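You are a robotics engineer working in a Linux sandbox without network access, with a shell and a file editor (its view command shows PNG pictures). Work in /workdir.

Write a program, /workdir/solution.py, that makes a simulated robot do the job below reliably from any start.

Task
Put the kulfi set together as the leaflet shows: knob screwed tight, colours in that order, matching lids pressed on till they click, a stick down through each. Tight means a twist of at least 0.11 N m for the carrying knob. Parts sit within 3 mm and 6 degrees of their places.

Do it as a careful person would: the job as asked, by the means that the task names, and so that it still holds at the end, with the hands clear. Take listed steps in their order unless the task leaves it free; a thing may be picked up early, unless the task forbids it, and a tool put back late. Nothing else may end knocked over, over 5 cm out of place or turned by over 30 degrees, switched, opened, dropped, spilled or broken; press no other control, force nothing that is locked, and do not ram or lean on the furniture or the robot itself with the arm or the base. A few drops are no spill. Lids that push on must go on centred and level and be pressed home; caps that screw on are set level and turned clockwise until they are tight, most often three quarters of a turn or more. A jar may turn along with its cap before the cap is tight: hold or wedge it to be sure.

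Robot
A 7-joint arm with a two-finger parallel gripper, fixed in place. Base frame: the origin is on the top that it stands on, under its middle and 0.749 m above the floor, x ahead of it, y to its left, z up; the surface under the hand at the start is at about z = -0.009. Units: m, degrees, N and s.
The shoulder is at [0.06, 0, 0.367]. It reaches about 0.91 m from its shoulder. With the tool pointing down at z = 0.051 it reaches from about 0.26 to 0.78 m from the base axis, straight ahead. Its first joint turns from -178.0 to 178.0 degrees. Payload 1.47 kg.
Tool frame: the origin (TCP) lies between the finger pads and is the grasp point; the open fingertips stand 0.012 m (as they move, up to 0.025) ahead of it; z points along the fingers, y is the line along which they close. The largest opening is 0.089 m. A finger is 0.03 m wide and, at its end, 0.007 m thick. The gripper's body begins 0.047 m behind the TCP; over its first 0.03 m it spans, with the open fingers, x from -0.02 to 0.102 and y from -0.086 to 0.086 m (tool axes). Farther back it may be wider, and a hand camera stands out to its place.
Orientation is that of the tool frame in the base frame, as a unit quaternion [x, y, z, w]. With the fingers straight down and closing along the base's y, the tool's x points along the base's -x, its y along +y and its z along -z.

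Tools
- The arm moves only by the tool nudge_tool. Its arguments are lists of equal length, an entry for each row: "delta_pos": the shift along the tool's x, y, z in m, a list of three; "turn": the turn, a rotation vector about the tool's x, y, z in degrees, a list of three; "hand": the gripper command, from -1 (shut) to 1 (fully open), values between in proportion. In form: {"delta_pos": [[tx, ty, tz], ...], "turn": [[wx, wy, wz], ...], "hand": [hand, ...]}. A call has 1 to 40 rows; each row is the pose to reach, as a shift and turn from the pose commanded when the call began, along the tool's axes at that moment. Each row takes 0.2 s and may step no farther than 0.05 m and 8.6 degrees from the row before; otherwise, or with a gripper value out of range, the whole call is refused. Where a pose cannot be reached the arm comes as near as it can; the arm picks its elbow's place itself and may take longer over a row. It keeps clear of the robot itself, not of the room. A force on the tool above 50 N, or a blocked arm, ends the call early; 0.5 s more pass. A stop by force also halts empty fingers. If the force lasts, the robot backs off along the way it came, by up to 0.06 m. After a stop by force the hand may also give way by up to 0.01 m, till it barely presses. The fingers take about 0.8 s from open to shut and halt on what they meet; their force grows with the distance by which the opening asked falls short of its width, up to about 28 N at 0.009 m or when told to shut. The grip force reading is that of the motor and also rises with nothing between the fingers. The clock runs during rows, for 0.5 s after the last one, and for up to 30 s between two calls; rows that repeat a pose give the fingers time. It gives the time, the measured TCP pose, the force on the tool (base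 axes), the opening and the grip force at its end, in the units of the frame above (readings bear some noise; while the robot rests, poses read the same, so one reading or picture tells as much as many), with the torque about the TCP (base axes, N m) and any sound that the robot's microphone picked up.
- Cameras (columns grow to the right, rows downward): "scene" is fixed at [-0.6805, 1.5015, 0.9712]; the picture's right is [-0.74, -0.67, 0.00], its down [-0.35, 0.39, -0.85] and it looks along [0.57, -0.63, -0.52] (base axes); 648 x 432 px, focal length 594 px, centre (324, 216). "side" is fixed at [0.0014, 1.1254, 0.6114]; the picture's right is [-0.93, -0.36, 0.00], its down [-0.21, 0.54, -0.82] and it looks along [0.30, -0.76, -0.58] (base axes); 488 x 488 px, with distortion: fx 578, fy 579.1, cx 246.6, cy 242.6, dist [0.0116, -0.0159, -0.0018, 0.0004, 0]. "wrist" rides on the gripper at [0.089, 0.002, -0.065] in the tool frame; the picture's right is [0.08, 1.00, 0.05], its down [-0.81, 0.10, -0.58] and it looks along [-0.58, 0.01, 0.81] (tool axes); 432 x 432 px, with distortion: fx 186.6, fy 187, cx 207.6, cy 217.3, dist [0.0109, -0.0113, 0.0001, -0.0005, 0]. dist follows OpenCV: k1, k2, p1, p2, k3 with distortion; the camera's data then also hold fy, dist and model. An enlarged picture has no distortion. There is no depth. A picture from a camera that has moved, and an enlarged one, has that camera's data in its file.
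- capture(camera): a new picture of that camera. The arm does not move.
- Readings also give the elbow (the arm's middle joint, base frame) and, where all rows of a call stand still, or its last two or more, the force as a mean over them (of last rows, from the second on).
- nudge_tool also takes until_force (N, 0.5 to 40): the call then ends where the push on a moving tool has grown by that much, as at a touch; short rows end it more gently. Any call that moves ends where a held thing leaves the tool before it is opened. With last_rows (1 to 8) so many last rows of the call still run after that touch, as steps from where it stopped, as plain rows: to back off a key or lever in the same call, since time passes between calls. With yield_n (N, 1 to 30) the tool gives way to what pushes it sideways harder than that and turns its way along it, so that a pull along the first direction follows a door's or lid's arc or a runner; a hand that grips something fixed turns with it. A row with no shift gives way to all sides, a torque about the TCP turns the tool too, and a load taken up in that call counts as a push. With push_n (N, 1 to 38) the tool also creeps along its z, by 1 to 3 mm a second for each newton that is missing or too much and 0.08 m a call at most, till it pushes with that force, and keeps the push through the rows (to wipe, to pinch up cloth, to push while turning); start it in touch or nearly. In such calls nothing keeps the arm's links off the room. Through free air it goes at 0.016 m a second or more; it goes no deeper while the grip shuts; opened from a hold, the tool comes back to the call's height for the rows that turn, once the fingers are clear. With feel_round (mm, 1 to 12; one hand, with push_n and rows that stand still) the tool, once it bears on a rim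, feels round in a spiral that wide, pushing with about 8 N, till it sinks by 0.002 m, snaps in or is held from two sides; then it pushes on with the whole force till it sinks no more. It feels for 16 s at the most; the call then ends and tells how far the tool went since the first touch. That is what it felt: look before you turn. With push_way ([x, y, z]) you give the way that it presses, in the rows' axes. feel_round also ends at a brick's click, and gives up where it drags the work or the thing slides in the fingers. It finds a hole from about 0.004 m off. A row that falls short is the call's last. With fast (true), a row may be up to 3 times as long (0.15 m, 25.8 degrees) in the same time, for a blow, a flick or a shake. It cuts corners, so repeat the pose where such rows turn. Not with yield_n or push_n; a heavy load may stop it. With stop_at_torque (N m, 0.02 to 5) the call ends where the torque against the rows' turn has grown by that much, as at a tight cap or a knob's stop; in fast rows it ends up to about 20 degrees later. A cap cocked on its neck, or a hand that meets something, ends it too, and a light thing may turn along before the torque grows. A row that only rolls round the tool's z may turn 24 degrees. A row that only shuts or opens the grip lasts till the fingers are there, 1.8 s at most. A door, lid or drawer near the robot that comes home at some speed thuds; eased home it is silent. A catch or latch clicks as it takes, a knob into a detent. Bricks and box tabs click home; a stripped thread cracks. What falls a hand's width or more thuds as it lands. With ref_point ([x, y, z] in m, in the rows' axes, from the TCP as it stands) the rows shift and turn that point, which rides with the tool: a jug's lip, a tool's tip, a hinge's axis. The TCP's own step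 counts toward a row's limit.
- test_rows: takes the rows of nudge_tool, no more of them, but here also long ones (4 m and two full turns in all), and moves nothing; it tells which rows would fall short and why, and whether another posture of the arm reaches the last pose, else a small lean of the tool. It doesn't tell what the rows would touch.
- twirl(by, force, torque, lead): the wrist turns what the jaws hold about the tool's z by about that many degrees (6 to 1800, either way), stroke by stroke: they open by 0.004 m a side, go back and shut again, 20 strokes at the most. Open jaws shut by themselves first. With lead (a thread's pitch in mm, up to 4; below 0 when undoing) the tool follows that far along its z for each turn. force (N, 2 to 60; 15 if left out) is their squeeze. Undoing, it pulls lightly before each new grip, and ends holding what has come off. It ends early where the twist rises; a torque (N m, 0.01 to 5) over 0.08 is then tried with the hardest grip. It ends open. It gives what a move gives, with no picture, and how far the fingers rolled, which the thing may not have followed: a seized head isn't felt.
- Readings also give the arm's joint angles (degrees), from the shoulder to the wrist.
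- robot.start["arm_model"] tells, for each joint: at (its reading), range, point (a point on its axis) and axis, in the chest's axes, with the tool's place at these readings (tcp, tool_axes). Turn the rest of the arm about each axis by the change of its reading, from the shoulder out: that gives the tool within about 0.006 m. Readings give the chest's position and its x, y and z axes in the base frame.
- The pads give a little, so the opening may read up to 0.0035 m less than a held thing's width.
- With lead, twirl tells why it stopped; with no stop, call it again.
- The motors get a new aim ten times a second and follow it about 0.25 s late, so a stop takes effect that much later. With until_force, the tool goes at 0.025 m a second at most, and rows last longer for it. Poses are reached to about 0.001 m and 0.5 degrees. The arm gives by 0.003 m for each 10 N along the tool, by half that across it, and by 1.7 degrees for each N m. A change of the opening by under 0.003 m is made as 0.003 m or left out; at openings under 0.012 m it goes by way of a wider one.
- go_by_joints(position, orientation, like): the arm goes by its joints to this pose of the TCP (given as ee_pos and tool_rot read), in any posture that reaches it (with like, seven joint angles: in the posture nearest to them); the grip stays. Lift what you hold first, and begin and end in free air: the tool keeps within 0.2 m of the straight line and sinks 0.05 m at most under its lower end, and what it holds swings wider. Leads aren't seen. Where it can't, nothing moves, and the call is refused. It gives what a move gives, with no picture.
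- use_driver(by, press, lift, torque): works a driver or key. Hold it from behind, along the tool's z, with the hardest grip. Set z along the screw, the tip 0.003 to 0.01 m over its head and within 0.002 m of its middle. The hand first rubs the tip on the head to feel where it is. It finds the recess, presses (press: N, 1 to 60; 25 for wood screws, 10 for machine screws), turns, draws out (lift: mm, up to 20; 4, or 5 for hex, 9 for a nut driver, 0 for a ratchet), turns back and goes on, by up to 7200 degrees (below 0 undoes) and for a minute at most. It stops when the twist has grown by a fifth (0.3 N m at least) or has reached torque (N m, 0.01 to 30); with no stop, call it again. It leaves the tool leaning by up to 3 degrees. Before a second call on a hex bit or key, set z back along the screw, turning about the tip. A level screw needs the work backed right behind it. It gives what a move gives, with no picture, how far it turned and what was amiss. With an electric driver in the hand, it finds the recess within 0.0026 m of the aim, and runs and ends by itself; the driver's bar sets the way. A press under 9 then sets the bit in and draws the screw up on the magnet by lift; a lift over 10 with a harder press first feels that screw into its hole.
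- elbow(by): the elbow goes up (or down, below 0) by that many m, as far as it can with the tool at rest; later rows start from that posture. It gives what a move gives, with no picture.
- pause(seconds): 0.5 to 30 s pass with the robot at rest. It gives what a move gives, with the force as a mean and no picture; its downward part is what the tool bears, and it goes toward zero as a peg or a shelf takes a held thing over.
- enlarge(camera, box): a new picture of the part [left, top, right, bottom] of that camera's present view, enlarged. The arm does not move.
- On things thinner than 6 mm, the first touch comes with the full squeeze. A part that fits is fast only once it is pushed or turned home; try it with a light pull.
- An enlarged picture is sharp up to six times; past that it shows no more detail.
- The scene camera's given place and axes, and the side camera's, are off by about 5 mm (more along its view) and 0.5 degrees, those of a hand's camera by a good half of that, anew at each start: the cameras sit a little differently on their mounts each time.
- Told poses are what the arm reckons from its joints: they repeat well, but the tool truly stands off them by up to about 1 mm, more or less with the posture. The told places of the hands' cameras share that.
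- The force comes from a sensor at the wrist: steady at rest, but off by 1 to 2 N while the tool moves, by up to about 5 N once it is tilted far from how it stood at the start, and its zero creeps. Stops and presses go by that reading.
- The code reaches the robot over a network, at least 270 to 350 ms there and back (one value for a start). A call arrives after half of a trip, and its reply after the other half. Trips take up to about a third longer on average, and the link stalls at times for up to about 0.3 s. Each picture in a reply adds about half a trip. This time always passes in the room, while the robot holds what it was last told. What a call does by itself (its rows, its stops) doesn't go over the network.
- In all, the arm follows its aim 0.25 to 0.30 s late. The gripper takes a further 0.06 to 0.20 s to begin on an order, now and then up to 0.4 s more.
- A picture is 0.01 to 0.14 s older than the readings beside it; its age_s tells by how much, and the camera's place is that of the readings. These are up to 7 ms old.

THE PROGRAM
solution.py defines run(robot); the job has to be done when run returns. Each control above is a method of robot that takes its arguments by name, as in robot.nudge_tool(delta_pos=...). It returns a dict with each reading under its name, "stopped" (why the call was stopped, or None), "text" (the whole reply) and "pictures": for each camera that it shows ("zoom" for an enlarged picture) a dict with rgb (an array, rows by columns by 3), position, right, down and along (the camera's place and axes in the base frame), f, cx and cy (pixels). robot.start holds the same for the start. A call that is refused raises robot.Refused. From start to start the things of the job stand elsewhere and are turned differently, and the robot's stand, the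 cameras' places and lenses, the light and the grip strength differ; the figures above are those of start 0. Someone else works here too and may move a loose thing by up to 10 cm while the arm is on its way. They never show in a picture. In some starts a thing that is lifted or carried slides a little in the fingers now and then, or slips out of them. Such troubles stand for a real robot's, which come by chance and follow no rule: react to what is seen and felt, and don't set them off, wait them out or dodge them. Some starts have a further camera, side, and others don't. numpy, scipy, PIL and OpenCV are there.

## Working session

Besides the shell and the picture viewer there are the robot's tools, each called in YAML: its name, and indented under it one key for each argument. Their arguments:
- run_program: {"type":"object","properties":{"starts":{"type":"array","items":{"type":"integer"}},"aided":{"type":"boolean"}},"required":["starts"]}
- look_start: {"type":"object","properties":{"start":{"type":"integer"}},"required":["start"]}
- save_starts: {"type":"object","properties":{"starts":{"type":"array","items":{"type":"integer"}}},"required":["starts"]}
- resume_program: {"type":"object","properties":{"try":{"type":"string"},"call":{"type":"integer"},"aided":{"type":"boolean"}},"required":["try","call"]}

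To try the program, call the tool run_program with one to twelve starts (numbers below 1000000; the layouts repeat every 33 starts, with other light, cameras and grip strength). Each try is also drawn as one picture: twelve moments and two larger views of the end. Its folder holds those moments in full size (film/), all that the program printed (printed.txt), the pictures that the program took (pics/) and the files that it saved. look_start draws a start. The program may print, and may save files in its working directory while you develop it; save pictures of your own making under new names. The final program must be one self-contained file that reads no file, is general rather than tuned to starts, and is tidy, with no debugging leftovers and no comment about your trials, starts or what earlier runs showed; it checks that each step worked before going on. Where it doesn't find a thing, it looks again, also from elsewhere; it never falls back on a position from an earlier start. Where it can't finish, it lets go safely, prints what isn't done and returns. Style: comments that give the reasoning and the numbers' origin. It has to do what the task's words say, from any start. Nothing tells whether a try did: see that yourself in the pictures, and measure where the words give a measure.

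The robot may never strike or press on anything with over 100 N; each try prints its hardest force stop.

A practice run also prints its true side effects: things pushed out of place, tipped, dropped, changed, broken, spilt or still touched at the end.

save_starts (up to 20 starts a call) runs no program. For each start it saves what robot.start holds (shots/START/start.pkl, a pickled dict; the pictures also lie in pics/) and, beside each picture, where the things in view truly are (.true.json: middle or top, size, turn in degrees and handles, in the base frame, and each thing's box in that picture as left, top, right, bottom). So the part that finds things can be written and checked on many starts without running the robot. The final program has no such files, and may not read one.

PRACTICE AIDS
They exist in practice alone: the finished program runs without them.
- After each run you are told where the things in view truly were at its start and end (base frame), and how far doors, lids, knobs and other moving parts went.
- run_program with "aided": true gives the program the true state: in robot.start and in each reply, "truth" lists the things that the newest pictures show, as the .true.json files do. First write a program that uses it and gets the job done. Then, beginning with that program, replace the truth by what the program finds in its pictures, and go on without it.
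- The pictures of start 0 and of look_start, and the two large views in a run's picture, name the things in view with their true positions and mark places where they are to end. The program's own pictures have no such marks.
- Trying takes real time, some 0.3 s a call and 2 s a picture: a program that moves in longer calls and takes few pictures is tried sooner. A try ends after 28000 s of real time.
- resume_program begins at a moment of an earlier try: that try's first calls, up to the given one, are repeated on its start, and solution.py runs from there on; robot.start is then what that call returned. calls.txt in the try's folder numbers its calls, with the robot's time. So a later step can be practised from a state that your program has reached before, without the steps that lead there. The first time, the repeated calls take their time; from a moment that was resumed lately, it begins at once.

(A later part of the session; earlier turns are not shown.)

View /workdir/dev/m0.png

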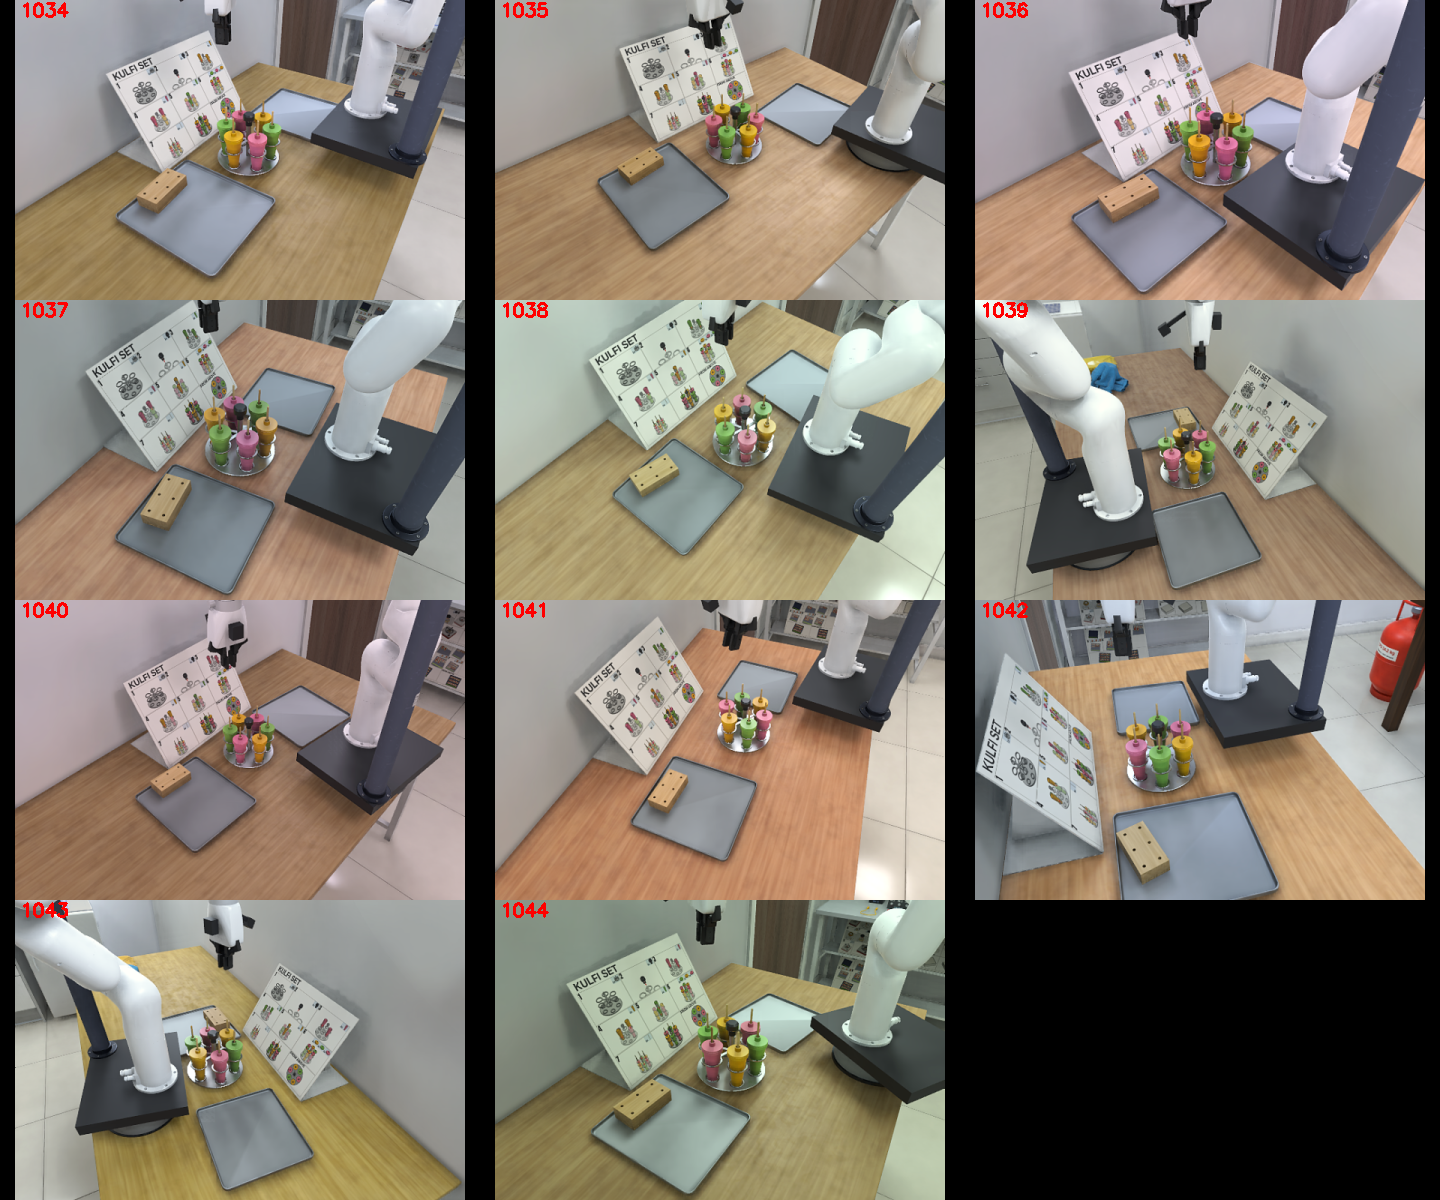

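run_program:
  starts: [1045,1046,1047,1048,1049,1050,1051,1052,1053,1054,1055]

```text
start 1045: the program ran to its end; ended at 1457 s after 738 calls; force stops 0; side effects: none; picture: runs/047_start1045/film.png
truly, at the start (base frame, m): kulfi stand middle [0.285, 0.159, 0.054], turned -90.0 degrees; yellow kulfi mould middle [0.097, 0.317, 0.045], turned -116.0 degrees; bamboo stick middle [0.343, 0.413, 0.074], turned -80.0 degrees; pink kulfi mould middle [0.085, 0.485, 0.045], turned 8.0 degrees; bamboo stick middle [0.311, 0.405, 0.074], turned -72.0 degrees; green kulfi mould middle [-0.008, 0.462, 0.041], turned 106.0 degrees; bamboo stick middle [0.334, 0.455, 0.074], turned -100.0 degrees; yellow kulfi mould middle [0.241, 0.342, 0.045], turned 46.0 degrees; bamboo stick middle [0.301, 0.448, 0.074], turned -77.0 degrees; pink kulfi mould middle [0.198, 0.411, 0.045], turned -165.0 degrees; bamboo stick middle [0.324, 0.499, 0.074], turned -88.0 degrees; green kulfi mould middle [0.16, 0.5, 0.045], turned 120.0 degrees; bamboo stick middle [0.287, 0.492, 0.074], turned -121.0 degrees; carrying knob middle [0.379, -0.123, 0.014], turned 19.0 degrees; yellow mould lid middle [0.337, -0.02, 0.008], turned 24.0 degrees; pink mould lid middle [0.189, -0.08, 0.008], turned 105.0 degrees
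truly, at the end (base frame, m): kulfi stand middle [0.285, 0.159, 0.054], turned -90.0 degrees; yellow kulfi mould middle [0.285, 0.096, 0.049], turned -126.0 degrees; bamboo stick middle [0.286, 0.096, 0.078], turned -168.0 degrees; pink kulfi mould middle [0.34, 0.127, 0.049], turned -121.0 degrees; bamboo stick middle [0.231, 0.128, 0.078], turned -134.0 degrees; green kulfi mould middle [0.231, 0.127, 0.049], turned -173.0 degrees; bamboo stick middle [0.341, 0.127, 0.078], turned -139.0 degrees; yellow kulfi mould middle [0.285, 0.222, 0.049], turned 28.0 degrees; bamboo stick middle [0.23, 0.19, 0.078], turned -57.0 degrees; pink kulfi mould middle [0.23, 0.19, 0.049], turned 136.0 degrees; bamboo stick middle [0.34, 0.19, 0.078], turned -119.0 degrees; green kulfi mould middle [0.339, 0.19, 0.049], turned 80.0 degrees; bamboo stick middle [0.286, 0.222, 0.078], turned -158.0 degrees; carrying knob middle [0.285, 0.159, 0.12], turned 32.0 degrees; yellow mould lid middle [0.285, 0.222, 0.1], turned 44.0 degrees; pink mould lid middle [0.34, 0.127, 0.1], turned 165.0 degrees

start 1046: the program ran to its end; ended at 1480 s after 754 calls; force stops 0; side effects: none; picture: runs/047_start1046/film.png
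truly, at the start (base frame, m): kulfi stand middle [0.299, 0.076, 0.057], turned -97.0 degrees; green kulfi mould middle [0.207, 0.32, 0.047], turned 70.0 degrees; bamboo stick middle [0.391, 0.274, 0.079], turned -49.0 degrees; yellow kulfi mould middle [0.309, 0.226, 0.047], turned -102.0 degrees; bamboo stick middle [0.358, 0.277, 0.079], turned -99.0 degrees; pink kulfi mould middle [0.19, 0.254, 0.047], turned 30.0 degrees; bamboo stick middle [0.397, 0.32, 0.079], turned -125.0 degrees; green kulfi mould middle [0.307, 0.312, 0.047], turned -114.0 degrees; bamboo stick middle [0.365, 0.323, 0.079], turned -99.0 degrees; yellow kulfi mould middle [0.285, 0.386, 0.047], turned -99.0 degrees; bamboo stick middle [0.404, 0.364, 0.079], turned -76.0 degrees; pink kulfi mould middle [0.039, 0.329, 0.043], turned -58.0 degrees; bamboo stick middle [0.368, 0.374, 0.079], turned -138.0 degrees; carrying knob middle [0.208, -0.161, 0.015], turned -69.0 degrees; green mould lid middle [0.36, -0.134, 0.009], turned -75.0 degrees; yellow mould lid middle [0.345, -0.309, 0.009], turned -164.0 degrees
truly, at the end (base frame, m): kulfi stand middle [0.299, 0.076, 0.057], turned -97.0 degrees; green kulfi mould middle [0.291, 0.01, 0.051], turned -60.0 degrees; bamboo stick middle [0.246, 0.116, 0.082], turned -59.0 degrees; yellow kulfi mould middle [0.245, 0.115, 0.051], turned 157.0 degrees; bamboo stick middle [0.237, 0.05, 0.082], turned 71.0 degrees; pink kulfi mould middle [0.238, 0.05, 0.051], turned -31.0 degrees; bamboo stick middle [0.308, 0.143, 0.082], turned 3.0 degrees; green kulfi mould middle [0.307, 0.142, 0.051], turned -164.0 degrees; bamboo stick middle [0.292, 0.01, 0.082], turned 104.0 degrees; yellow kulfi mould middle [0.352, 0.035, 0.051], turned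 92.0 degrees; bamboo stick middle [0.361, 0.102, 0.082], turned -110.0 degrees; pink kulfi mould middle [0.36, 0.101, 0.051], turned -24.0 degrees; bamboo stick middle [0.351, 0.035, 0.082], turned -149.0 degrees; carrying knob middle [0.299, 0.076, 0.127], turned 43.0 degrees; green mould lid middle [0.291, 0.01, 0.106], turned -34.0 degrees; yellow mould lid middle [0.245, 0.115, 0.106], turned -80.0 degrees

start 1047: the program ran to its end; ended at 1394 s after 700 calls; force stops 0; side effects: none; picture: runs/047_start1047/film.png
truly, at the start (base frame, m): kulfi stand middle [0.27, -0.156, 0.061], turned -135.0 degrees; green kulfi mould middle [0.537, 0.253, 0.048], turned 24.0 degrees; bamboo stick middle [0.559, -0.107, 0.082], turned -147.0 degrees; pink kulfi mould middle [0.469, -0.035, 0.052], turned 78.0 degrees; bamboo stick middle [0.539, -0.075, 0.082], turned -178.0 degrees; yellow kulfi mould middle [0.392, 0.016, 0.052], turned -2.0 degrees; bamboo stick middle [0.596, -0.08, 0.082], turned 180.0 degrees; green kulfi mould middle [0.521, 0.014, 0.052], turned -128.0 degrees; bamboo stick middle [0.579, -0.054, 0.082], turned -147.0 degrees; pink kulfi mould middle [0.41, 0.194, 0.048], turned 175.0 degrees; bamboo stick middle [0.635, -0.058, 0.082], turned -147.0 degrees; yellow kulfi mould middle [0.604, 0.036, 0.052], turned -7.0 degrees; bamboo stick middle [0.617, -0.03, 0.082], turned -147.0 degrees; carrying knob middle [0.182, -0.362, 0.021], turned -160.0 degrees; green mould lid middle [-0.016, -0.314, 0.014], turned 62.0 degrees; pink mould lid middle [0.092, -0.22, 0.014], turned -46.0 degrees
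truly, at the end (base frame, m): kulfi stand middle [0.269, -0.156, 0.061], turned -135.0 degrees; green kulfi mould middle [0.316, -0.11, 0.056], turned -47.0 degrees; bamboo stick middle [0.254, -0.094, 0.086], turned 143.0 degrees; pink kulfi mould middle [0.286, -0.218, 0.056], turned -163.0 degrees; bamboo stick middle [0.208, -0.139, 0.086], turned 141.0 degrees; yellow kulfi mould middle [0.208, -0.138, 0.056], turned -9.0 degrees; bamboo stick middle [0.316, -0.109, 0.086], turned 169.0 degrees; green kulfi mould middle [0.223, -0.201, 0.056], turned -59.0 degrees; bamboo stick middle [0.223, -0.201, 0.086], turned 23.0 degrees; pink kulfi mould middle [0.253, -0.094, 0.056], turned -80.0 degrees; bamboo stick middle [0.331, -0.173, 0.086], turned -151.0 degrees; yellow kulfi mould middle [0.332, -0.173, 0.056], turned 62.0 degrees; bamboo stick middle [0.285, -0.218, 0.086], turned -179.0 degrees; carrying knob middle [0.269, -0.156, 0.129], turned -21.0 degrees; green mould lid middle [0.316, -0.11, 0.108], turned -168.0 degrees; pink mould lid middle [0.286, -0.218, 0.108], turned 25.0 degrees

start 1048: the program ran to its end; ended at 1418 s after 724 calls; force stops 0; side effects: none; picture: runs/047_start1048/film.png
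truly, at the start (base frame, m): kulfi stand middle [0.29, 0.063, 0.057], turned -105.0 degrees; green kulfi mould middle [0.164, 0.442, 0.044], turned -82.0 degrees; bamboo stick middle [0.424, 0.26, 0.077], turned -113.0 degrees; pink kulfi mould middle [0.336, 0.326, 0.048], turned 145.0 degrees; bamboo stick middle [0.391, 0.265, 0.077], turned -92.0 degrees; yellow kulfi mould middle [0.205, 0.26, 0.048], turned 111.0 degrees; bamboo stick middle [0.421, 0.309, 0.077], turned -72.0 degrees; green kulfi mould middle [0.33, 0.401, 0.048], turned -26.0 degrees; bamboo stick middle [0.392, 0.308, 0.077], turned -115.0 degrees; pink kulfi mould middle [0.103, 0.365, 0.044], turned 154.0 degrees; bamboo stick middle [0.422, 0.349, 0.077], turned -38.0 degrees; yellow kulfi mould middle [0.308, 0.256, 0.048], turned 178.0 degrees; bamboo stick middle [0.394, 0.352, 0.077], turned -92.0 degrees; carrying knob middle [0.371, -0.217, 0.018], turned -39.0 degrees; green mould lid middle [0.195, -0.272, 0.012], turned -103.0 degrees; pink mould lid middle [0.302, -0.221, 0.012], turned -30.0 degrees
truly, at the end (base frame, m): kulfi stand middle [0.289, 0.063, 0.057], turned -105.0 degrees; green kulfi mould middle [0.273, 0.003, 0.052], turned -171.0 degrees; bamboo stick middle [0.273, 0.003, 0.081], turned -150.0 degrees; pink kulfi mould middle [0.332, 0.019, 0.052], turned 146.0 degrees; bamboo stick middle [0.23, 0.047, 0.081], turned -124.0 degrees; yellow kulfi mould middle [0.23, 0.047, 0.052], turned 71.0 degrees; bamboo stick middle [0.332, 0.018, 0.081], turned -56.0 degrees; green kulfi mould middle [0.304, 0.123, 0.052], turned -117.0 degrees; bamboo stick middle [0.245, 0.107, 0.081], turned 17.0 degrees; pink kulfi mould middle [0.245, 0.106, 0.052],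 turned -124.0 degrees; bamboo stick middle [0.349, 0.079, 0.081], turned -8.0 degrees; yellow kulfi mould middle [0.349, 0.079, 0.052], turned 69.0 degrees; bamboo stick middle [0.305, 0.123, 0.081], turned 140.0 degrees; carrying knob middle [0.289, 0.063, 0.122], turned 164.0 degrees; green mould lid middle [0.304, 0.123, 0.102], turned -24.0 degrees; pink mould lid middle [0.245, 0.106, 0.102], turned 51.0 degrees

start 1049: the program ran to its end; ended at 1560 s after 816 calls; force stops 0; side effects: none; picture: runs/047_start1049/film.png
truly, at the start (base frame, m): kulfi stand middle [0.315, 0.173, 0.052], turned -81.0 degrees; pink kulfi mould middle [0.307, 0.327, 0.044], turned 152.0 degrees; bamboo stick middle [0.42, 0.349, 0.072], turned -101.0 degrees; green kulfi mould middle [0.365, 0.526, 0.044], turned 2.0 degrees; bamboo stick middle [0.392, 0.351, 0.072], turned -85.0 degrees; yellow kulfi mould middle [0.202, 0.384, 0.044], turned 159.0 degrees; bamboo stick middle [0.428, 0.391, 0.072], turned -101.0 degrees; pink kulfi mould middle [0.179, 0.513, 0.039], turned 95.0 degrees; bamboo stick middle [0.397, 0.397, 0.072], turned -101.0 degrees; green kulfi mould middle [0.342, 0.417, 0.044], turned 177.0 degrees; bamboo stick middle [0.437, 0.433, 0.072], turned -101.0 degrees; yellow kulfi mould middle [0.307, 0.543, 0.044], turned 105.0 degrees; bamboo stick middle [0.406, 0.438, 0.072], turned -136.0 degrees; carrying knob middle [0.374, -0.099, 0.014], turned 152.0 degrees; pink mould lid middle [0.183, -0.106, 0.008], turned -140.0 degrees; green mould lid middle [0.272, -0.036, 0.008], turned -9.0 degrees
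truly, at the end (base frame, m): kulfi stand middle [0.314, 0.173, 0.052], turned -86.0 degrees; pink kulfi mould middle [0.318, 0.114, 0.047], turned -149.0 degrees; bamboo stick middle [0.259, 0.199, 0.075], turned -18.0 degrees; green kulfi mould middle [0.368, 0.147, 0.047], turned -9.0 degrees; bamboo stick middle [0.264, 0.14, 0.075], turned 114.0 degrees; yellow kulfi mould middle [0.263, 0.139, 0.047], turned 120.0 degrees; bamboo stick middle [0.31, 0.233, 0.075], turned -111.0 degrees; pink kulfi mould middle [0.309, 0.233, 0.047], turned 23.0 degrees; bamboo stick middle [0.318, 0.113, 0.075], turned -93.0 degrees; green kulfi mould middle [0.259, 0.199, 0.047], turned -153.0 degrees; bamboo stick middle [0.365, 0.208, 0.075], turned -63.0 degrees; yellow kulfi mould middle [0.364, 0.208, 0.047], turned 125.0 degrees; bamboo stick middle [0.369, 0.146, 0.075], turned -159.0 degrees; carrying knob middle [0.314, 0.173, 0.116], turned 165.0 degrees; pink mould lid middle [0.309, 0.233, 0.097], turned -74.0 degrees; green mould lid middle [0.368, 0.147, 0.097], turned 0.0 degrees

start 1050: the program ran to its end; ended at 1419 s after 688 calls; force stops 0; side effects: none; picture: runs/047_start1050/film.png
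truly, at the start (base frame, m): kulfi stand middle [0.254, 0.252, 0.065], turned -104.0 degrees; yellow kulfi mould middle [0.123, 0.404, 0.055], turned 40.0 degrees; bamboo stick middle [0.21, 0.634, 0.087], turned 30.0 degrees; pink kulfi mould middle [0.203, 0.517, 0.055], turned 49.0 degrees; bamboo stick middle [0.216, 0.598, 0.087], turned 20.0 degrees; green kulfi mould middle [0.269, 0.544, 0.055], turned 159.0 degrees; bamboo stick middle [0.165, 0.624, 0.087], turned -7.0 degrees; yellow kulfi mould middle [0.102, 0.476, 0.055], turned 34.0 degrees; bamboo stick middle [0.165, 0.588, 0.087], turned 6.0 degrees; pink kulfi mould middle [0.031, 0.495, 0.051], turned -2.0 degrees; bamboo stick middle [0.113, 0.619, 0.088], turned 6.0 degrees; green kulfi mould middle [0.287, 0.443, 0.055], turned 44.0 degrees; bamboo stick middle [0.12, 0.588, 0.087], turned 14.0 degrees; carrying knob middle [0.403, -0.053, 0.022], turned -67.0 degrees; yellow mould lid middle [0.325, -0.059, 0.015], turned -39.0 degrees; pink mould lid middle [0.217, 0.051, 0.015], turned 103.0 degrees
truly, at the end (base frame, m): kulfi stand middle [0.254, 0.252, 0.065], turned -104.0 degrees; yellow kulfi mould middle [0.238, 0.186, 0.06], turned -135.0 degrees; bamboo stick middle [0.271, 0.319, 0.092], turned -23.0 degrees; pink kulfi mould middle [0.204, 0.299, 0.06], turned 146.0 degrees; bamboo stick middle [0.302, 0.203, 0.092], turned -22.0 degrees; green kulfi mould middle [0.32, 0.271, 0.06], turned 100.0 degrees; bamboo stick middle [0.32, 0.27, 0.092], turned -36.0 degrees; yellow kulfi mould middle [0.27, 0.318, 0.06], turned 4.0 degrees; bamboo stick middle [0.188, 0.234, 0.092], turned -8.0 degrees; pink kulfi mould middle [0.302, 0.204, 0.06], turned 106.0 degrees; bamboo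 stick middle [0.204, 0.299, 0.092], turned -19.0 degrees; green kulfi mould middle [0.188, 0.233, 0.06], turned 65.0 degrees; bamboo stick middle [0.239, 0.187, 0.092], turned 126.0 degrees; carrying knob middle [0.254, 0.252, 0.138], turned 58.0 degrees; yellow mould lid middle [0.27, 0.318, 0.116], turned -128.0 degrees; pink mould lid middle [0.204, 0.299, 0.116], turned -129.0 degrees

start 1051: the program ran to its end; ended at 1471 s after 758 calls; force stops 0; side effects: none; picture: runs/047_start1051/film.png
truly, at the start (base frame, m): kulfi stand middle [0.269, 0.196, 0.055], turned -94.0 degrees; pink kulfi mould middle [0.114, 0.38, 0.047], turned 79.0 degrees; bamboo stick middle [0.32, 0.531, 0.075], turned 65.0 degrees; green kulfi mould middle [0.039, 0.48, 0.043], turned -179.0 degrees; bamboo stick middle [0.353, 0.535, 0.075], turned 96.0 degrees; yellow kulfi mould middle [0.253, 0.476, 0.047], turned 178.0 degrees; bamboo stick middle [0.322, 0.49, 0.075], turned 93.0 degrees; pink kulfi mould middle [0.155, 0.47, 0.047], turned 77.0 degrees; bamboo stick middle [0.358, 0.494, 0.075], turned 96.0 degrees; green kulfi mould middle [0.246, 0.55, 0.047], turned -162.0 degrees; bamboo stick middle [0.327, 0.449, 0.075], turned 107.0 degrees; yellow kulfi mould middle [0.254, 0.393, 0.047], turned -144.0 degrees; bamboo stick middle [0.362, 0.452, 0.075], turned 96.0 degrees; carrying knob middle [0.355, -0.127, 0.019], turned 147.0 degrees; pink mould lid middle [0.174, -0.068, 0.013], turned 1.0 degrees; green mould lid middle [0.177, -0.006, 0.013], turned -20.0 degrees
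truly, at the end (base frame, m): kulfi stand middle [0.27, 0.196, 0.055], turned -95.0 degrees; pink kulfi mould middle [0.265, 0.137, 0.05], turned 69.0 degrees; bamboo stick middle [0.274, 0.254, 0.078], turned 55.0 degrees; green kulfi mould middle [0.221, 0.229, 0.05], turned 100.0 degrees; bamboo stick middle [0.323, 0.221, 0.078], turned 77.0 degrees; yellow kulfi mould middle [0.323, 0.221, 0.05], turned 117.0 degrees; bamboo stick middle [0.221, 0.23, 0.078], turned 144.0 degrees; pink kulfi mould middle [0.274, 0.255, 0.05], turned 37.0 degrees; bamboo stick middle [0.319, 0.162, 0.078], turned 64.0 degrees; green kulfi mould middle [0.319, 0.162, 0.05], turned -173.0 degrees; bamboo stick middle [0.216, 0.17, 0.078], turned 126.0 degrees; yellow kulfi mould middle [0.216, 0.17, 0.05], turned -133.0 degrees; bamboo stick middle [0.265, 0.137, 0.078], turned -74.0 degrees; carrying knob middle [0.27, 0.196, 0.118], turned -104.0 degrees; pink mould lid middle [0.274, 0.255, 0.099], turned 61.0 degrees; green mould lid middle [0.319, 0.162, 0.099], turned 9.0 degrees

start 1052: the program ran to its end; ended at 1493 s after 745 calls; force stops 0; side effects: none; picture: runs/047_start1052/film.png
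truly, at the start (base frame, m): kulfi stand middle [0.427, 0.025, 0.058], turned -128.0 degrees; yellow kulfi mould middle [0.633, 0.167, 0.048], turned -59.0 degrees; bamboo stick middle [0.658, 0.061, 0.08], turned -154.0 degrees; pink kulfi mould middle [0.715, 0.233, 0.048], turned 44.0 degrees; bamboo stick middle [0.64, 0.098, 0.08], turned -149.0 degrees; green kulfi mould middle [0.451, 0.386, 0.044], turned -49.0 degrees; bamboo stick middle [0.704, 0.087, 0.08], turned -168.0 degrees; yellow kulfi mould middle [0.622, 0.266, 0.048], turned -47.0 degrees; bamboo stick middle [0.687, 0.116, 0.08], turned -154.0 degrees; pink kulfi mould middle [0.573, 0.14, 0.048], turned -6.0 degrees; bamboo stick middle [0.743, 0.105, 0.08], turned -135.0 degrees; green kulfi mould middle [0.535, 0.202, 0.048], turned 36.0 degrees; bamboo stick middle [0.731, 0.143, 0.08], turned -162.0 degrees; carrying knob middle [0.286, -0.336, 0.015], turned -43.0 degrees; yellow mould lid middle [0.288, -0.078, 0.008], turned 44.0 degrees; pink mould lid middle [0.255, -0.21, 0.008], turned 93.0 degrees
truly, at the end (base frame, m): kulfi stand middle [0.427, 0.025, 0.058], turned -128.0 degrees; yellow kulfi mould middle [0.385, -0.029, 0.053], turned -79.0 degrees; bamboo stick middle [0.385, -0.029, 0.085], turned -153.0 degrees; pink kulfi mould middle [0.453, -0.038, 0.053], turned 34.0 degrees; bamboo stick middle [0.36, 0.034, 0.085], turned -149.0 degrees; green kulfi mould middle [0.495, 0.017, 0.053], turned -85.0 degrees; bamboo stick middle [0.453, -0.037, 0.085], turned -87.0 degrees; yellow kulfi mould middle [0.468, 0.08, 0.053], turned 132.0 degrees; bamboo stick middle [0.402, 0.089, 0.085], turned -153.0 degrees; pink kulfi mould middle [0.401, 0.09, 0.053], turned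 44.0 degrees; bamboo stick middle [0.495, 0.016, 0.085], turned -159.0 degrees; green kulfi mould middle [0.36, 0.035, 0.053], turned 46.0 degrees; bamboo stick middle [0.469, 0.08, 0.085], turned -161.0 degrees; carrying knob middle [0.427, 0.025, 0.131], turned -76.0 degrees; yellow mould lid middle [0.385, -0.029, 0.109], turned 88.0 degrees; pink mould lid middle [0.453, -0.038, 0.109], turned -4.0 degrees

start 1053: the program ran to its end; ended at 2034 s after 1043 calls; force stops 0; side effects: none; picture: runs/047_start1053/film.png
truly, at the start (base frame, m): kulfi stand middle [0.271, 0.127, 0.056], turned -50.0 degrees; green kulfi mould middle [0.341, 0.355, 0.047], turned 36.0 degrees; bamboo stick middle [0.268, 0.577, 0.077], turned -13.0 degrees; pink kulfi mould middle [0.255, 0.361, 0.047], turned -121.0 degrees; bamboo stick middle [0.277, 0.547, 0.077], turned 17.0 degrees; yellow kulfi mould middle [0.233, 0.45, 0.047], turned 141.0 degrees; bamboo stick middle [0.226, 0.565, 0.077], turned 43.0 degrees; green kulfi mould middle [0.354, 0.457, 0.047], turned 148.0 degrees; bamboo stick middle [0.236, 0.53, 0.077], turned 15.0 degrees; pink kulfi mould middle [0.055, 0.415, 0.043], turned 156.0 degrees; bamboo stick middle [0.184, 0.55, 0.077], turned 12.0 degrees; yellow kulfi mould middle [0.157, 0.396, 0.047], turned -61.0 degrees; bamboo stick middle [0.193, 0.522, 0.077], turned 17.0 degrees; carrying knob middle [0.451, -0.047, 0.017], turned 21.0 degrees; green mould lid middle [0.278, -0.075, 0.01], turned 168.0 degrees; pink mould lid middle [0.417, -0.172, 0.01], turned 124.0 degrees
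truly, at the end (base frame, m): kulfi stand middle [0.271, 0.127, 0.056], turned -49.0 degrees; green kulfi mould middle [0.23, 0.174, 0.051], turned 95.0 degrees; bamboo stick middle [0.332, 0.137, 0.081], turned -51.0 degrees; pink kulfi mould middle [0.209, 0.115, 0.051], turned -136.0 degrees; bamboo stick middle [0.311, 0.079, 0.081], turned -46.0 degrees; yellow kulfi mould middle [0.292, 0.187, 0.051], turned 160.0 degrees; bamboo stick middle [0.292, 0.187, 0.081], turned 11.0 degrees; green kulfi mould middle [0.311, 0.079, 0.051], turned 29.0 degrees; bamboo stick middle [0.25, 0.067, 0.081], turned -63.0 degrees; pink kulfi mould middle [0.332, 0.138, 0.051], turned 113.0 degrees; bamboo stick middle [0.23, 0.174, 0.081], turned -58.0 degrees; yellow kulfi mould middle [0.249, 0.067, 0.051], turned -94.0 degrees; bamboo stick middle [0.209, 0.114, 0.081], turned 127.0 degrees; carrying knob middle [0.271, 0.127, 0.123], turned -67.0 degrees; green mould lid middle [0.311, 0.079, 0.103], turned -137.0 degrees; pink mould lid middle [0.209, 0.115, 0.103], turned 143.0 degrees

start 1054: the program ran to its end; ended at 349 s after 246 calls; force stops 0; side effects: none; picture: runs/047_start1054/film.png
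truly, at the start (base frame, m): kulfi stand middle [0.296, -0.002, 0.059], turned -132.0 degrees; green kulfi mould middle [0.317, 0.367, 0.05], turned 177.0 degrees; bamboo stick middle [0.46, 0.188, 0.08], turned -97.0 degrees; pink kulfi mould middle [0.341, 0.261, 0.05], turned 161.0 degrees; bamboo stick middle [0.427, 0.196, 0.08], turned -97.0 degrees; yellow kulfi mould middle [0.34, 0.173, 0.05], turned 136.0 degrees; bamboo stick middle [0.466, 0.235, 0.08], turned -97.0 degrees; green kulfi mould middle [0.376, 0.321, 0.05], turned 142.0 degrees; bamboo stick middle [0.433, 0.24, 0.08], turned -97.0 degrees; pink kulfi mould middle [0.053, 0.34, 0.046], turned 52.0 degrees; bamboo stick middle [0.471, 0.276, 0.08], turned -97.0 degrees; yellow kulfi mould middle [0.243, 0.229, 0.05], turned -180.0 degrees; bamboo stick middle [0.438, 0.28, 0.08], turned -97.0 degrees; carrying knob middle [0.257, -0.373, 0.019], turned -161.0 degrees; green mould lid middle [0.113, -0.351, 0.013], turned -31.0 degrees; pink mould lid middle [0.219, -0.264, 0.013], turned 90.0 degrees
truly, at the end (base frame, m): kulfi stand middle [0.296, -0.002, 0.059], turned -132.0 degrees; green kulfi mould middle [0.317, 0.367, 0.05], turned 177.0 degrees; bamboo stick middle [0.46, 0.188, 0.08], turned -97.0 degrees; pink kulfi mould middle [0.341, 0.261, 0.05], turned 161.0 degrees; bamboo stick middle [0.427, 0.196, 0.08], turned -97.0 degrees; yellow kulfi mould middle [0.34, 0.173, 0.05], turned 136.0 degrees; bamboo stick middle [0.466, 0.235, 0.08], turned -97.0 degrees; green kulfi mould middle [0.376, 0.321, 0.05], turned 142.0 degrees; bamboo stick middle [0.433, 0.24, 0.08], turned -97.0 degrees; pink kulfi mould middle [0.053, 0.34, 0.046], turned 52.0 degrees; bamboo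 stick middle [0.471, 0.276, 0.08], turned -97.0 degrees; yellow kulfi mould middle [0.243, 0.229, 0.05], turned -180.0 degrees; bamboo stick middle [0.438, 0.28, 0.08], turned -97.0 degrees; carrying knob middle [0.257, -0.373, 0.019], turned -161.0 degrees; green mould lid middle [0.113, -0.351, 0.013], turned -31.0 degrees; pink mould lid middle [0.219, -0.264, 0.013], turned 90.0 degrees
Stopped: the leaflet is not in sight.  Not fitted: all

start 1055: the program ran to its end; ended at 1401 s after 683 calls; force stops 0; side effects: none; picture: runs/047_start1055/film.png
truly, at the start (base frame, m): kulfi stand middle [0.303, 0.234, 0.051], turned -99.0 degrees; green kulfi mould middle [-0.023, 0.6, 0.039], turned -134.0 degrees; bamboo stick middle [0.32, 0.433, 0.071], turned -124.0 degrees; yellow kulfi mould middle [0.247, 0.368, 0.043], turned 19.0 degrees; bamboo stick middle [0.289, 0.438, 0.071], turned -97.0 degrees; pink kulfi mould middle [0.196, 0.546, 0.043], turned -27.0 degrees; bamboo stick middle [0.328, 0.475, 0.071], turned -132.0 degrees; green kulfi mould middle [0.144, 0.359, 0.043], turned -48.0 degrees; bamboo stick middle [0.298, 0.48, 0.071], turned -74.0 degrees; yellow kulfi mould middle [0.201, 0.456, 0.043], turned 44.0 degrees; bamboo stick middle [0.331, 0.516, 0.071], turned -97.0 degrees; pink kulfi mould middle [0.013, 0.467, 0.039], turned 167.0 degrees; bamboo stick middle [0.299, 0.52, 0.071], turned -117.0 degrees; carrying knob middle [0.403, -0.122, 0.014], turned 41.0 degrees; green mould lid middle [0.322, -0.139, 0.008], turned -1.0 degrees; yellow mould lid middle [0.197, -0.111, 0.008], turned 139.0 degrees
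truly, at the end (base frame, m): kulfi stand middle [0.303, 0.234, 0.051], turned -100.0 degrees; green kulfi mould middle [0.314, 0.293, 0.046], turned 171.0 degrees; bamboo stick middle [0.292, 0.175, 0.074], turned -115.0 degrees; yellow kulfi mould middle [0.258, 0.273, 0.046], turned -76.0 degrees; bamboo stick middle [0.247, 0.214, 0.074], turned -36.0 degrees; pink kulfi mould middle [0.36, 0.255, 0.046], turned -55.0 degrees; bamboo stick middle [0.349, 0.195, 0.074], turned -149.0 degrees; green kulfi mould middle [0.292, 0.175, 0.046], turned -88.0 degrees; bamboo stick middle [0.258, 0.273, 0.074], turned -87.0 degrees; yellow kulfi mould middle [0.349, 0.195, 0.046], turned 64.0 degrees; bamboo stick middle [0.359, 0.254, 0.074], turned -116.0 degrees; pink kulfi mould middle [0.247, 0.214, 0.046], turned 126.0 degrees; bamboo stick middle [0.314, 0.293, 0.074], turned -144.0 degrees; carrying knob middle [0.303, 0.234, 0.115], turned 55.0 degrees; green mould lid middle [0.292, 0.175, 0.096], turned 88.0 degrees; yellow mould lid middle [0.349, 0.195, 0.096], turned -165.0 degrees
```

View /workdir/runs/047_start1054/film.png

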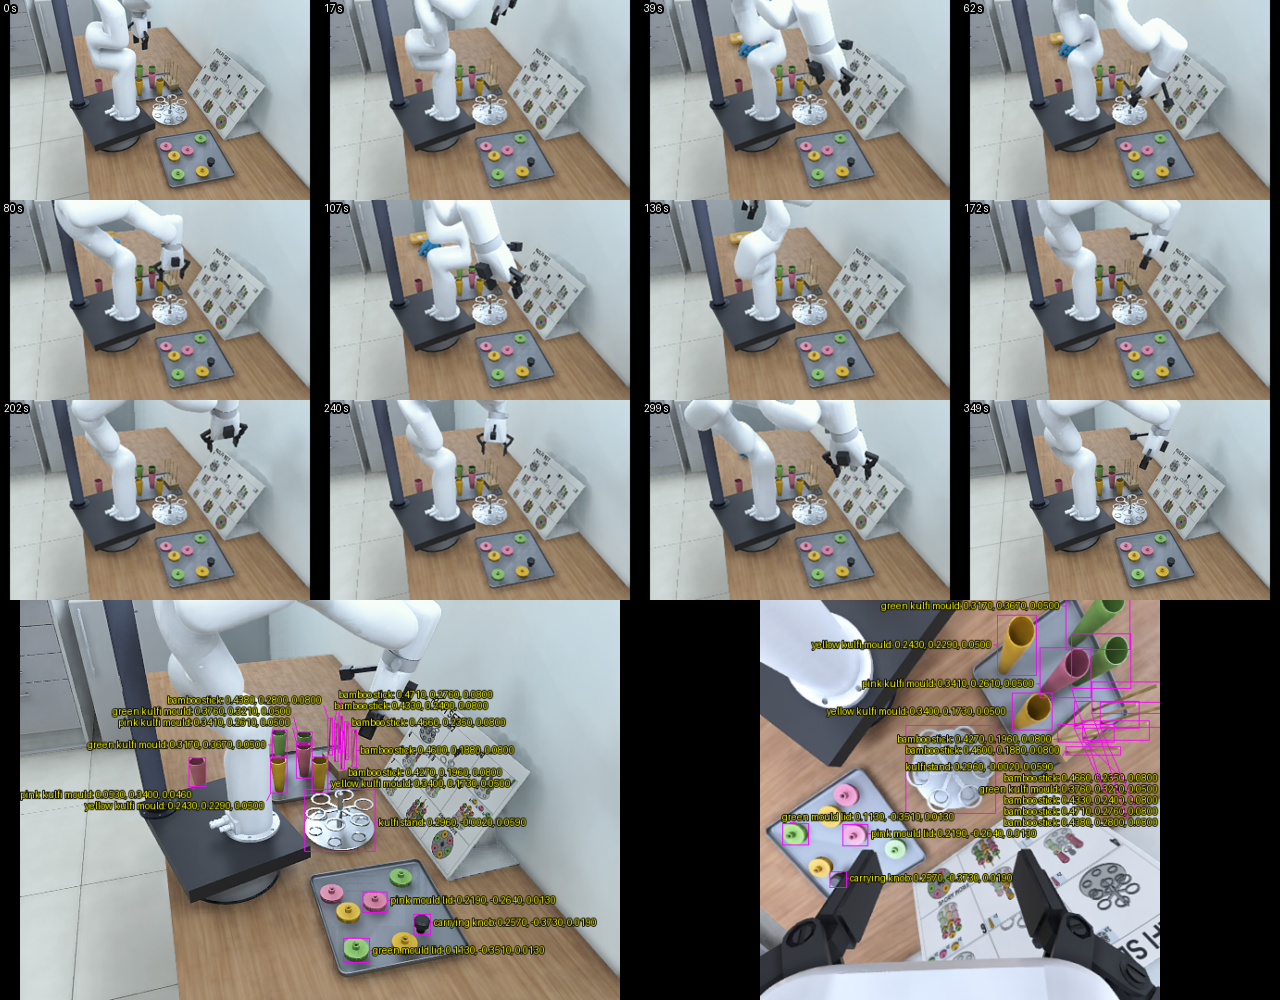

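```bash
cd /workdir; wc -l src/*.py; grep -n "leaflet" src/*.py | head -60; ls runs/047_start1054/pics | grep png | tr '\n' ' '; ls dev
```

```text
  104 src/a_geometry.py
  264 src/b_arm.py
   89 src/c_camera.py
  189 src/d_shapes.py
  232 src/e_fit.py
  251 src/f_scene.py
  171 src/g_plan.py
  480 src/h_job.py
 1780 total
src/a_geometry.py:1:"""Put a kulfi set together as its leaflet shows.
src/a_geometry.py:3:The hand camera sweeps the table, is calibrated on the stand and reads the leaflet.  Then knob,
src/a_geometry.py:4:moulds, lids and sticks are fitted in the leaflet's order.  Each part is measured again right before
src/d_shapes.py:143:# The leaflet: x runs to the reader's right and y up the sheet, which leans back.
src/d_shapes.py:146:LEAFLET = Shape("leaflet", lines=[((-200, y, 0), (200, y, 0)) for y in LEAFLET_ROWS]
src/f_scene.py:48:def find_leaflet(views, stand):
src/f_scene.py:49:    """The leaflet faces the stand.  Its rows give its heading and distance, its columns the rest."""
src/f_scene.py:55:    leaflet = best_pose(replace(rows, shape=LEAFLET), views,
src/f_scene.py:57:    leaflet = fit(leaflet, views, 3 * MM, 1, reach=4 * MM)
src/f_scene.py:58:    if leaflet.match < SEEN:
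src/f_scene.py:59:        raise Setback("the leaflet is not in sight")
src/f_scene.py:60:    return leaflet
src/f_scene.py:68:        self.leaflet = find_leaflet(views, stand)
src/f_scene.py:69:        self.white = tint(self.leaflet, BLANK_PAPER, 5, views)
src/f_scene.py:70:        self.step_colours = [self.colour(self.leaflet, spots, 3, views) for spots in STEP_MOULDS]
src/f_scene.py:71:        ring_colours = [self.colour(self.leaflet, disc, 6, views) for disc in FROM_ABOVE]
src/f_scene.py:73:            raise Setback("the leaflet's colours could not be read")
src/f_scene.py:76:        right = heading(self.leaflet.rot[:, 0])
src/f_scene.py:247:        """How far points are from the leaflet, and from the wall, 0.17 m or more behind its foot."""
src/f_scene.py:248:        x, _, front = np.moveaxis(MM * self.leaflet.local(points), -1, 0)
src/f_scene.py:249:        leaflet = np.max([front, abs(x) - 0.21, points[..., 2] - self.leaflet.point((0, 305, 0))[2]], axis=0)
src/f_scene.py:250:        wall = 0.17 - (points - self.leaflet.foot) @ unit(level(self.leaflet.rot[:, 1]))
src/f_scene.py:251:        return np.minimum(leaflet, wall)
src/h_job.py:10:    """The leaflet's steps, one after the other."""
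src/h_job.py:25:        if self.scene is None:      # the leaflet and the wall begin beyond this radius
src/h_job.py:107:        """Find the stand, calibrate the camera on it, read the leaflet and find the parts."""
src/h_job.py:108:        self.arm.move(level(self.arm.pos) + 0.42 * UP)      # well above the leaflet
src/h_job.py:376:        The table is free toward the leaflet, and 0.04 m leave the stand within its place."""
src/h_job.py:378:        shifts = np.outer(np.linspace(0, 0.04, 21), unit(level(scene.leaflet.rot[:, 1])))
src/h_job.py:453:        """The leaflet's steps as (stack, shape of the part that goes on it)."""
000_scene.png 000_side.png 000_wrist.png 001_wrist.png 006_zoom.png 007_zoom.png 010_zoom.png 011_zoom.png 015_zoom.png 016_zoom.png 020_zoom.png 021_zoom.png 025_zoom.png 026_zoom.png 029_zoom.png 030_zoom.png 034_zoom.png 035_zoom.png 039_zoom.png 040_zoom.png 045_zoom.png 046_zoom.png 050_zoom.png 051_zoom.png 055_zoom.png 056_zoom.png 061_zoom.png 065_zoom.png 069_zoom.png 073_zoom.png 076_zoom.png 081_zoom.png 082_zoom.png 086_zoom.png 087_zoom.png 090_zoom.png 092_zoom.png 095_zoom.png 097_zoom.png 100_zoom.png 101_zoom.png 105_zoom.png 106_zoom.png 109_zoom.png 110_zoom.png 114_zoom.png 115_zoom.png 118_zoom.png 119_zoom.png 123_zoom.png 124_zoom.png 127_zoom.png 128_zoom.png 132_zoom.png 135_zoom.png 139_zoom.png 142_zoom.png 146_zoom.png 150_zoom.png 151_zoom.png 154_zoom.png 155_zoom.png 158_zoom.png 159_zoom.png 163_zoom.png 164_zoom.png 167_zoom.png 168_zoom.png 172_zoom.png 173_zoom.png 176_zoom.png 177_zoom.png 180_zoom.png 181_zoom.png 186_zoom.png 187_zoom.png 190_zoom.png 191_zoom.png 195_zoom.png 196_zoom.png 201_zoom.png 204_zoom.png 207_zoom.png 211_zoom.png 214_zoom.png 219_zoom.png 220_zoom.png 223_zoom.png 224_zoom.png 227_zoom.png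 228_zoom.png 232_zoom.png 233_zoom.png 236_zoom.png 237_zoom.png 240_zoom.png 241_zoom.png 244_zoom.png 245_zoom.png 249_zoom.png 250_zoom.png 254_zoom.png 255_zoom.png 258_zoom.png 259_zoom.png 263_zoom.png 264_zoom.png 268_zoom.png 272_zoom.png 275_zoom.png 278_zoom.png 281_zoom.png base.py
base2.py
base3.py
cal.pkl
chaos_tail.py
debug_tail.py
ed.py
f1.py
f2.py
f3.py
f3a.txt
f3b.txt
f4.py
fit0.py
fit1.py
fit2.py
held.pkl
held2.pkl
ik.py
k1.py
k2.py
ld.py
lg.sh
lp.pkl
m0.png
m1.png
m2.png
mk.sh
mont.py
p1.py
par.pkl
par2.pkl
pk.py
plate.py
probe_tail.py
rv.py
s1.py
s2.py
s3.py
s4.py
sc.py
scenes.pkl
st.py
stiff.py
t1.py
t2.py
t3.py
t4.py
tr.py
tumble_tail.py
u1.py
u2.py
u3.py
u4.py
u5.py
u6.py
u7.py
u8.py
up.pkl
v1.py
v10.py
v11.py
v2.py
v3.py
v4.py
v5.py
v6.py
v7.py
v8.py
v9.py
w0.py
w1.py
w2.py
w3.py
w3.txt
w4.py
w5.py
```

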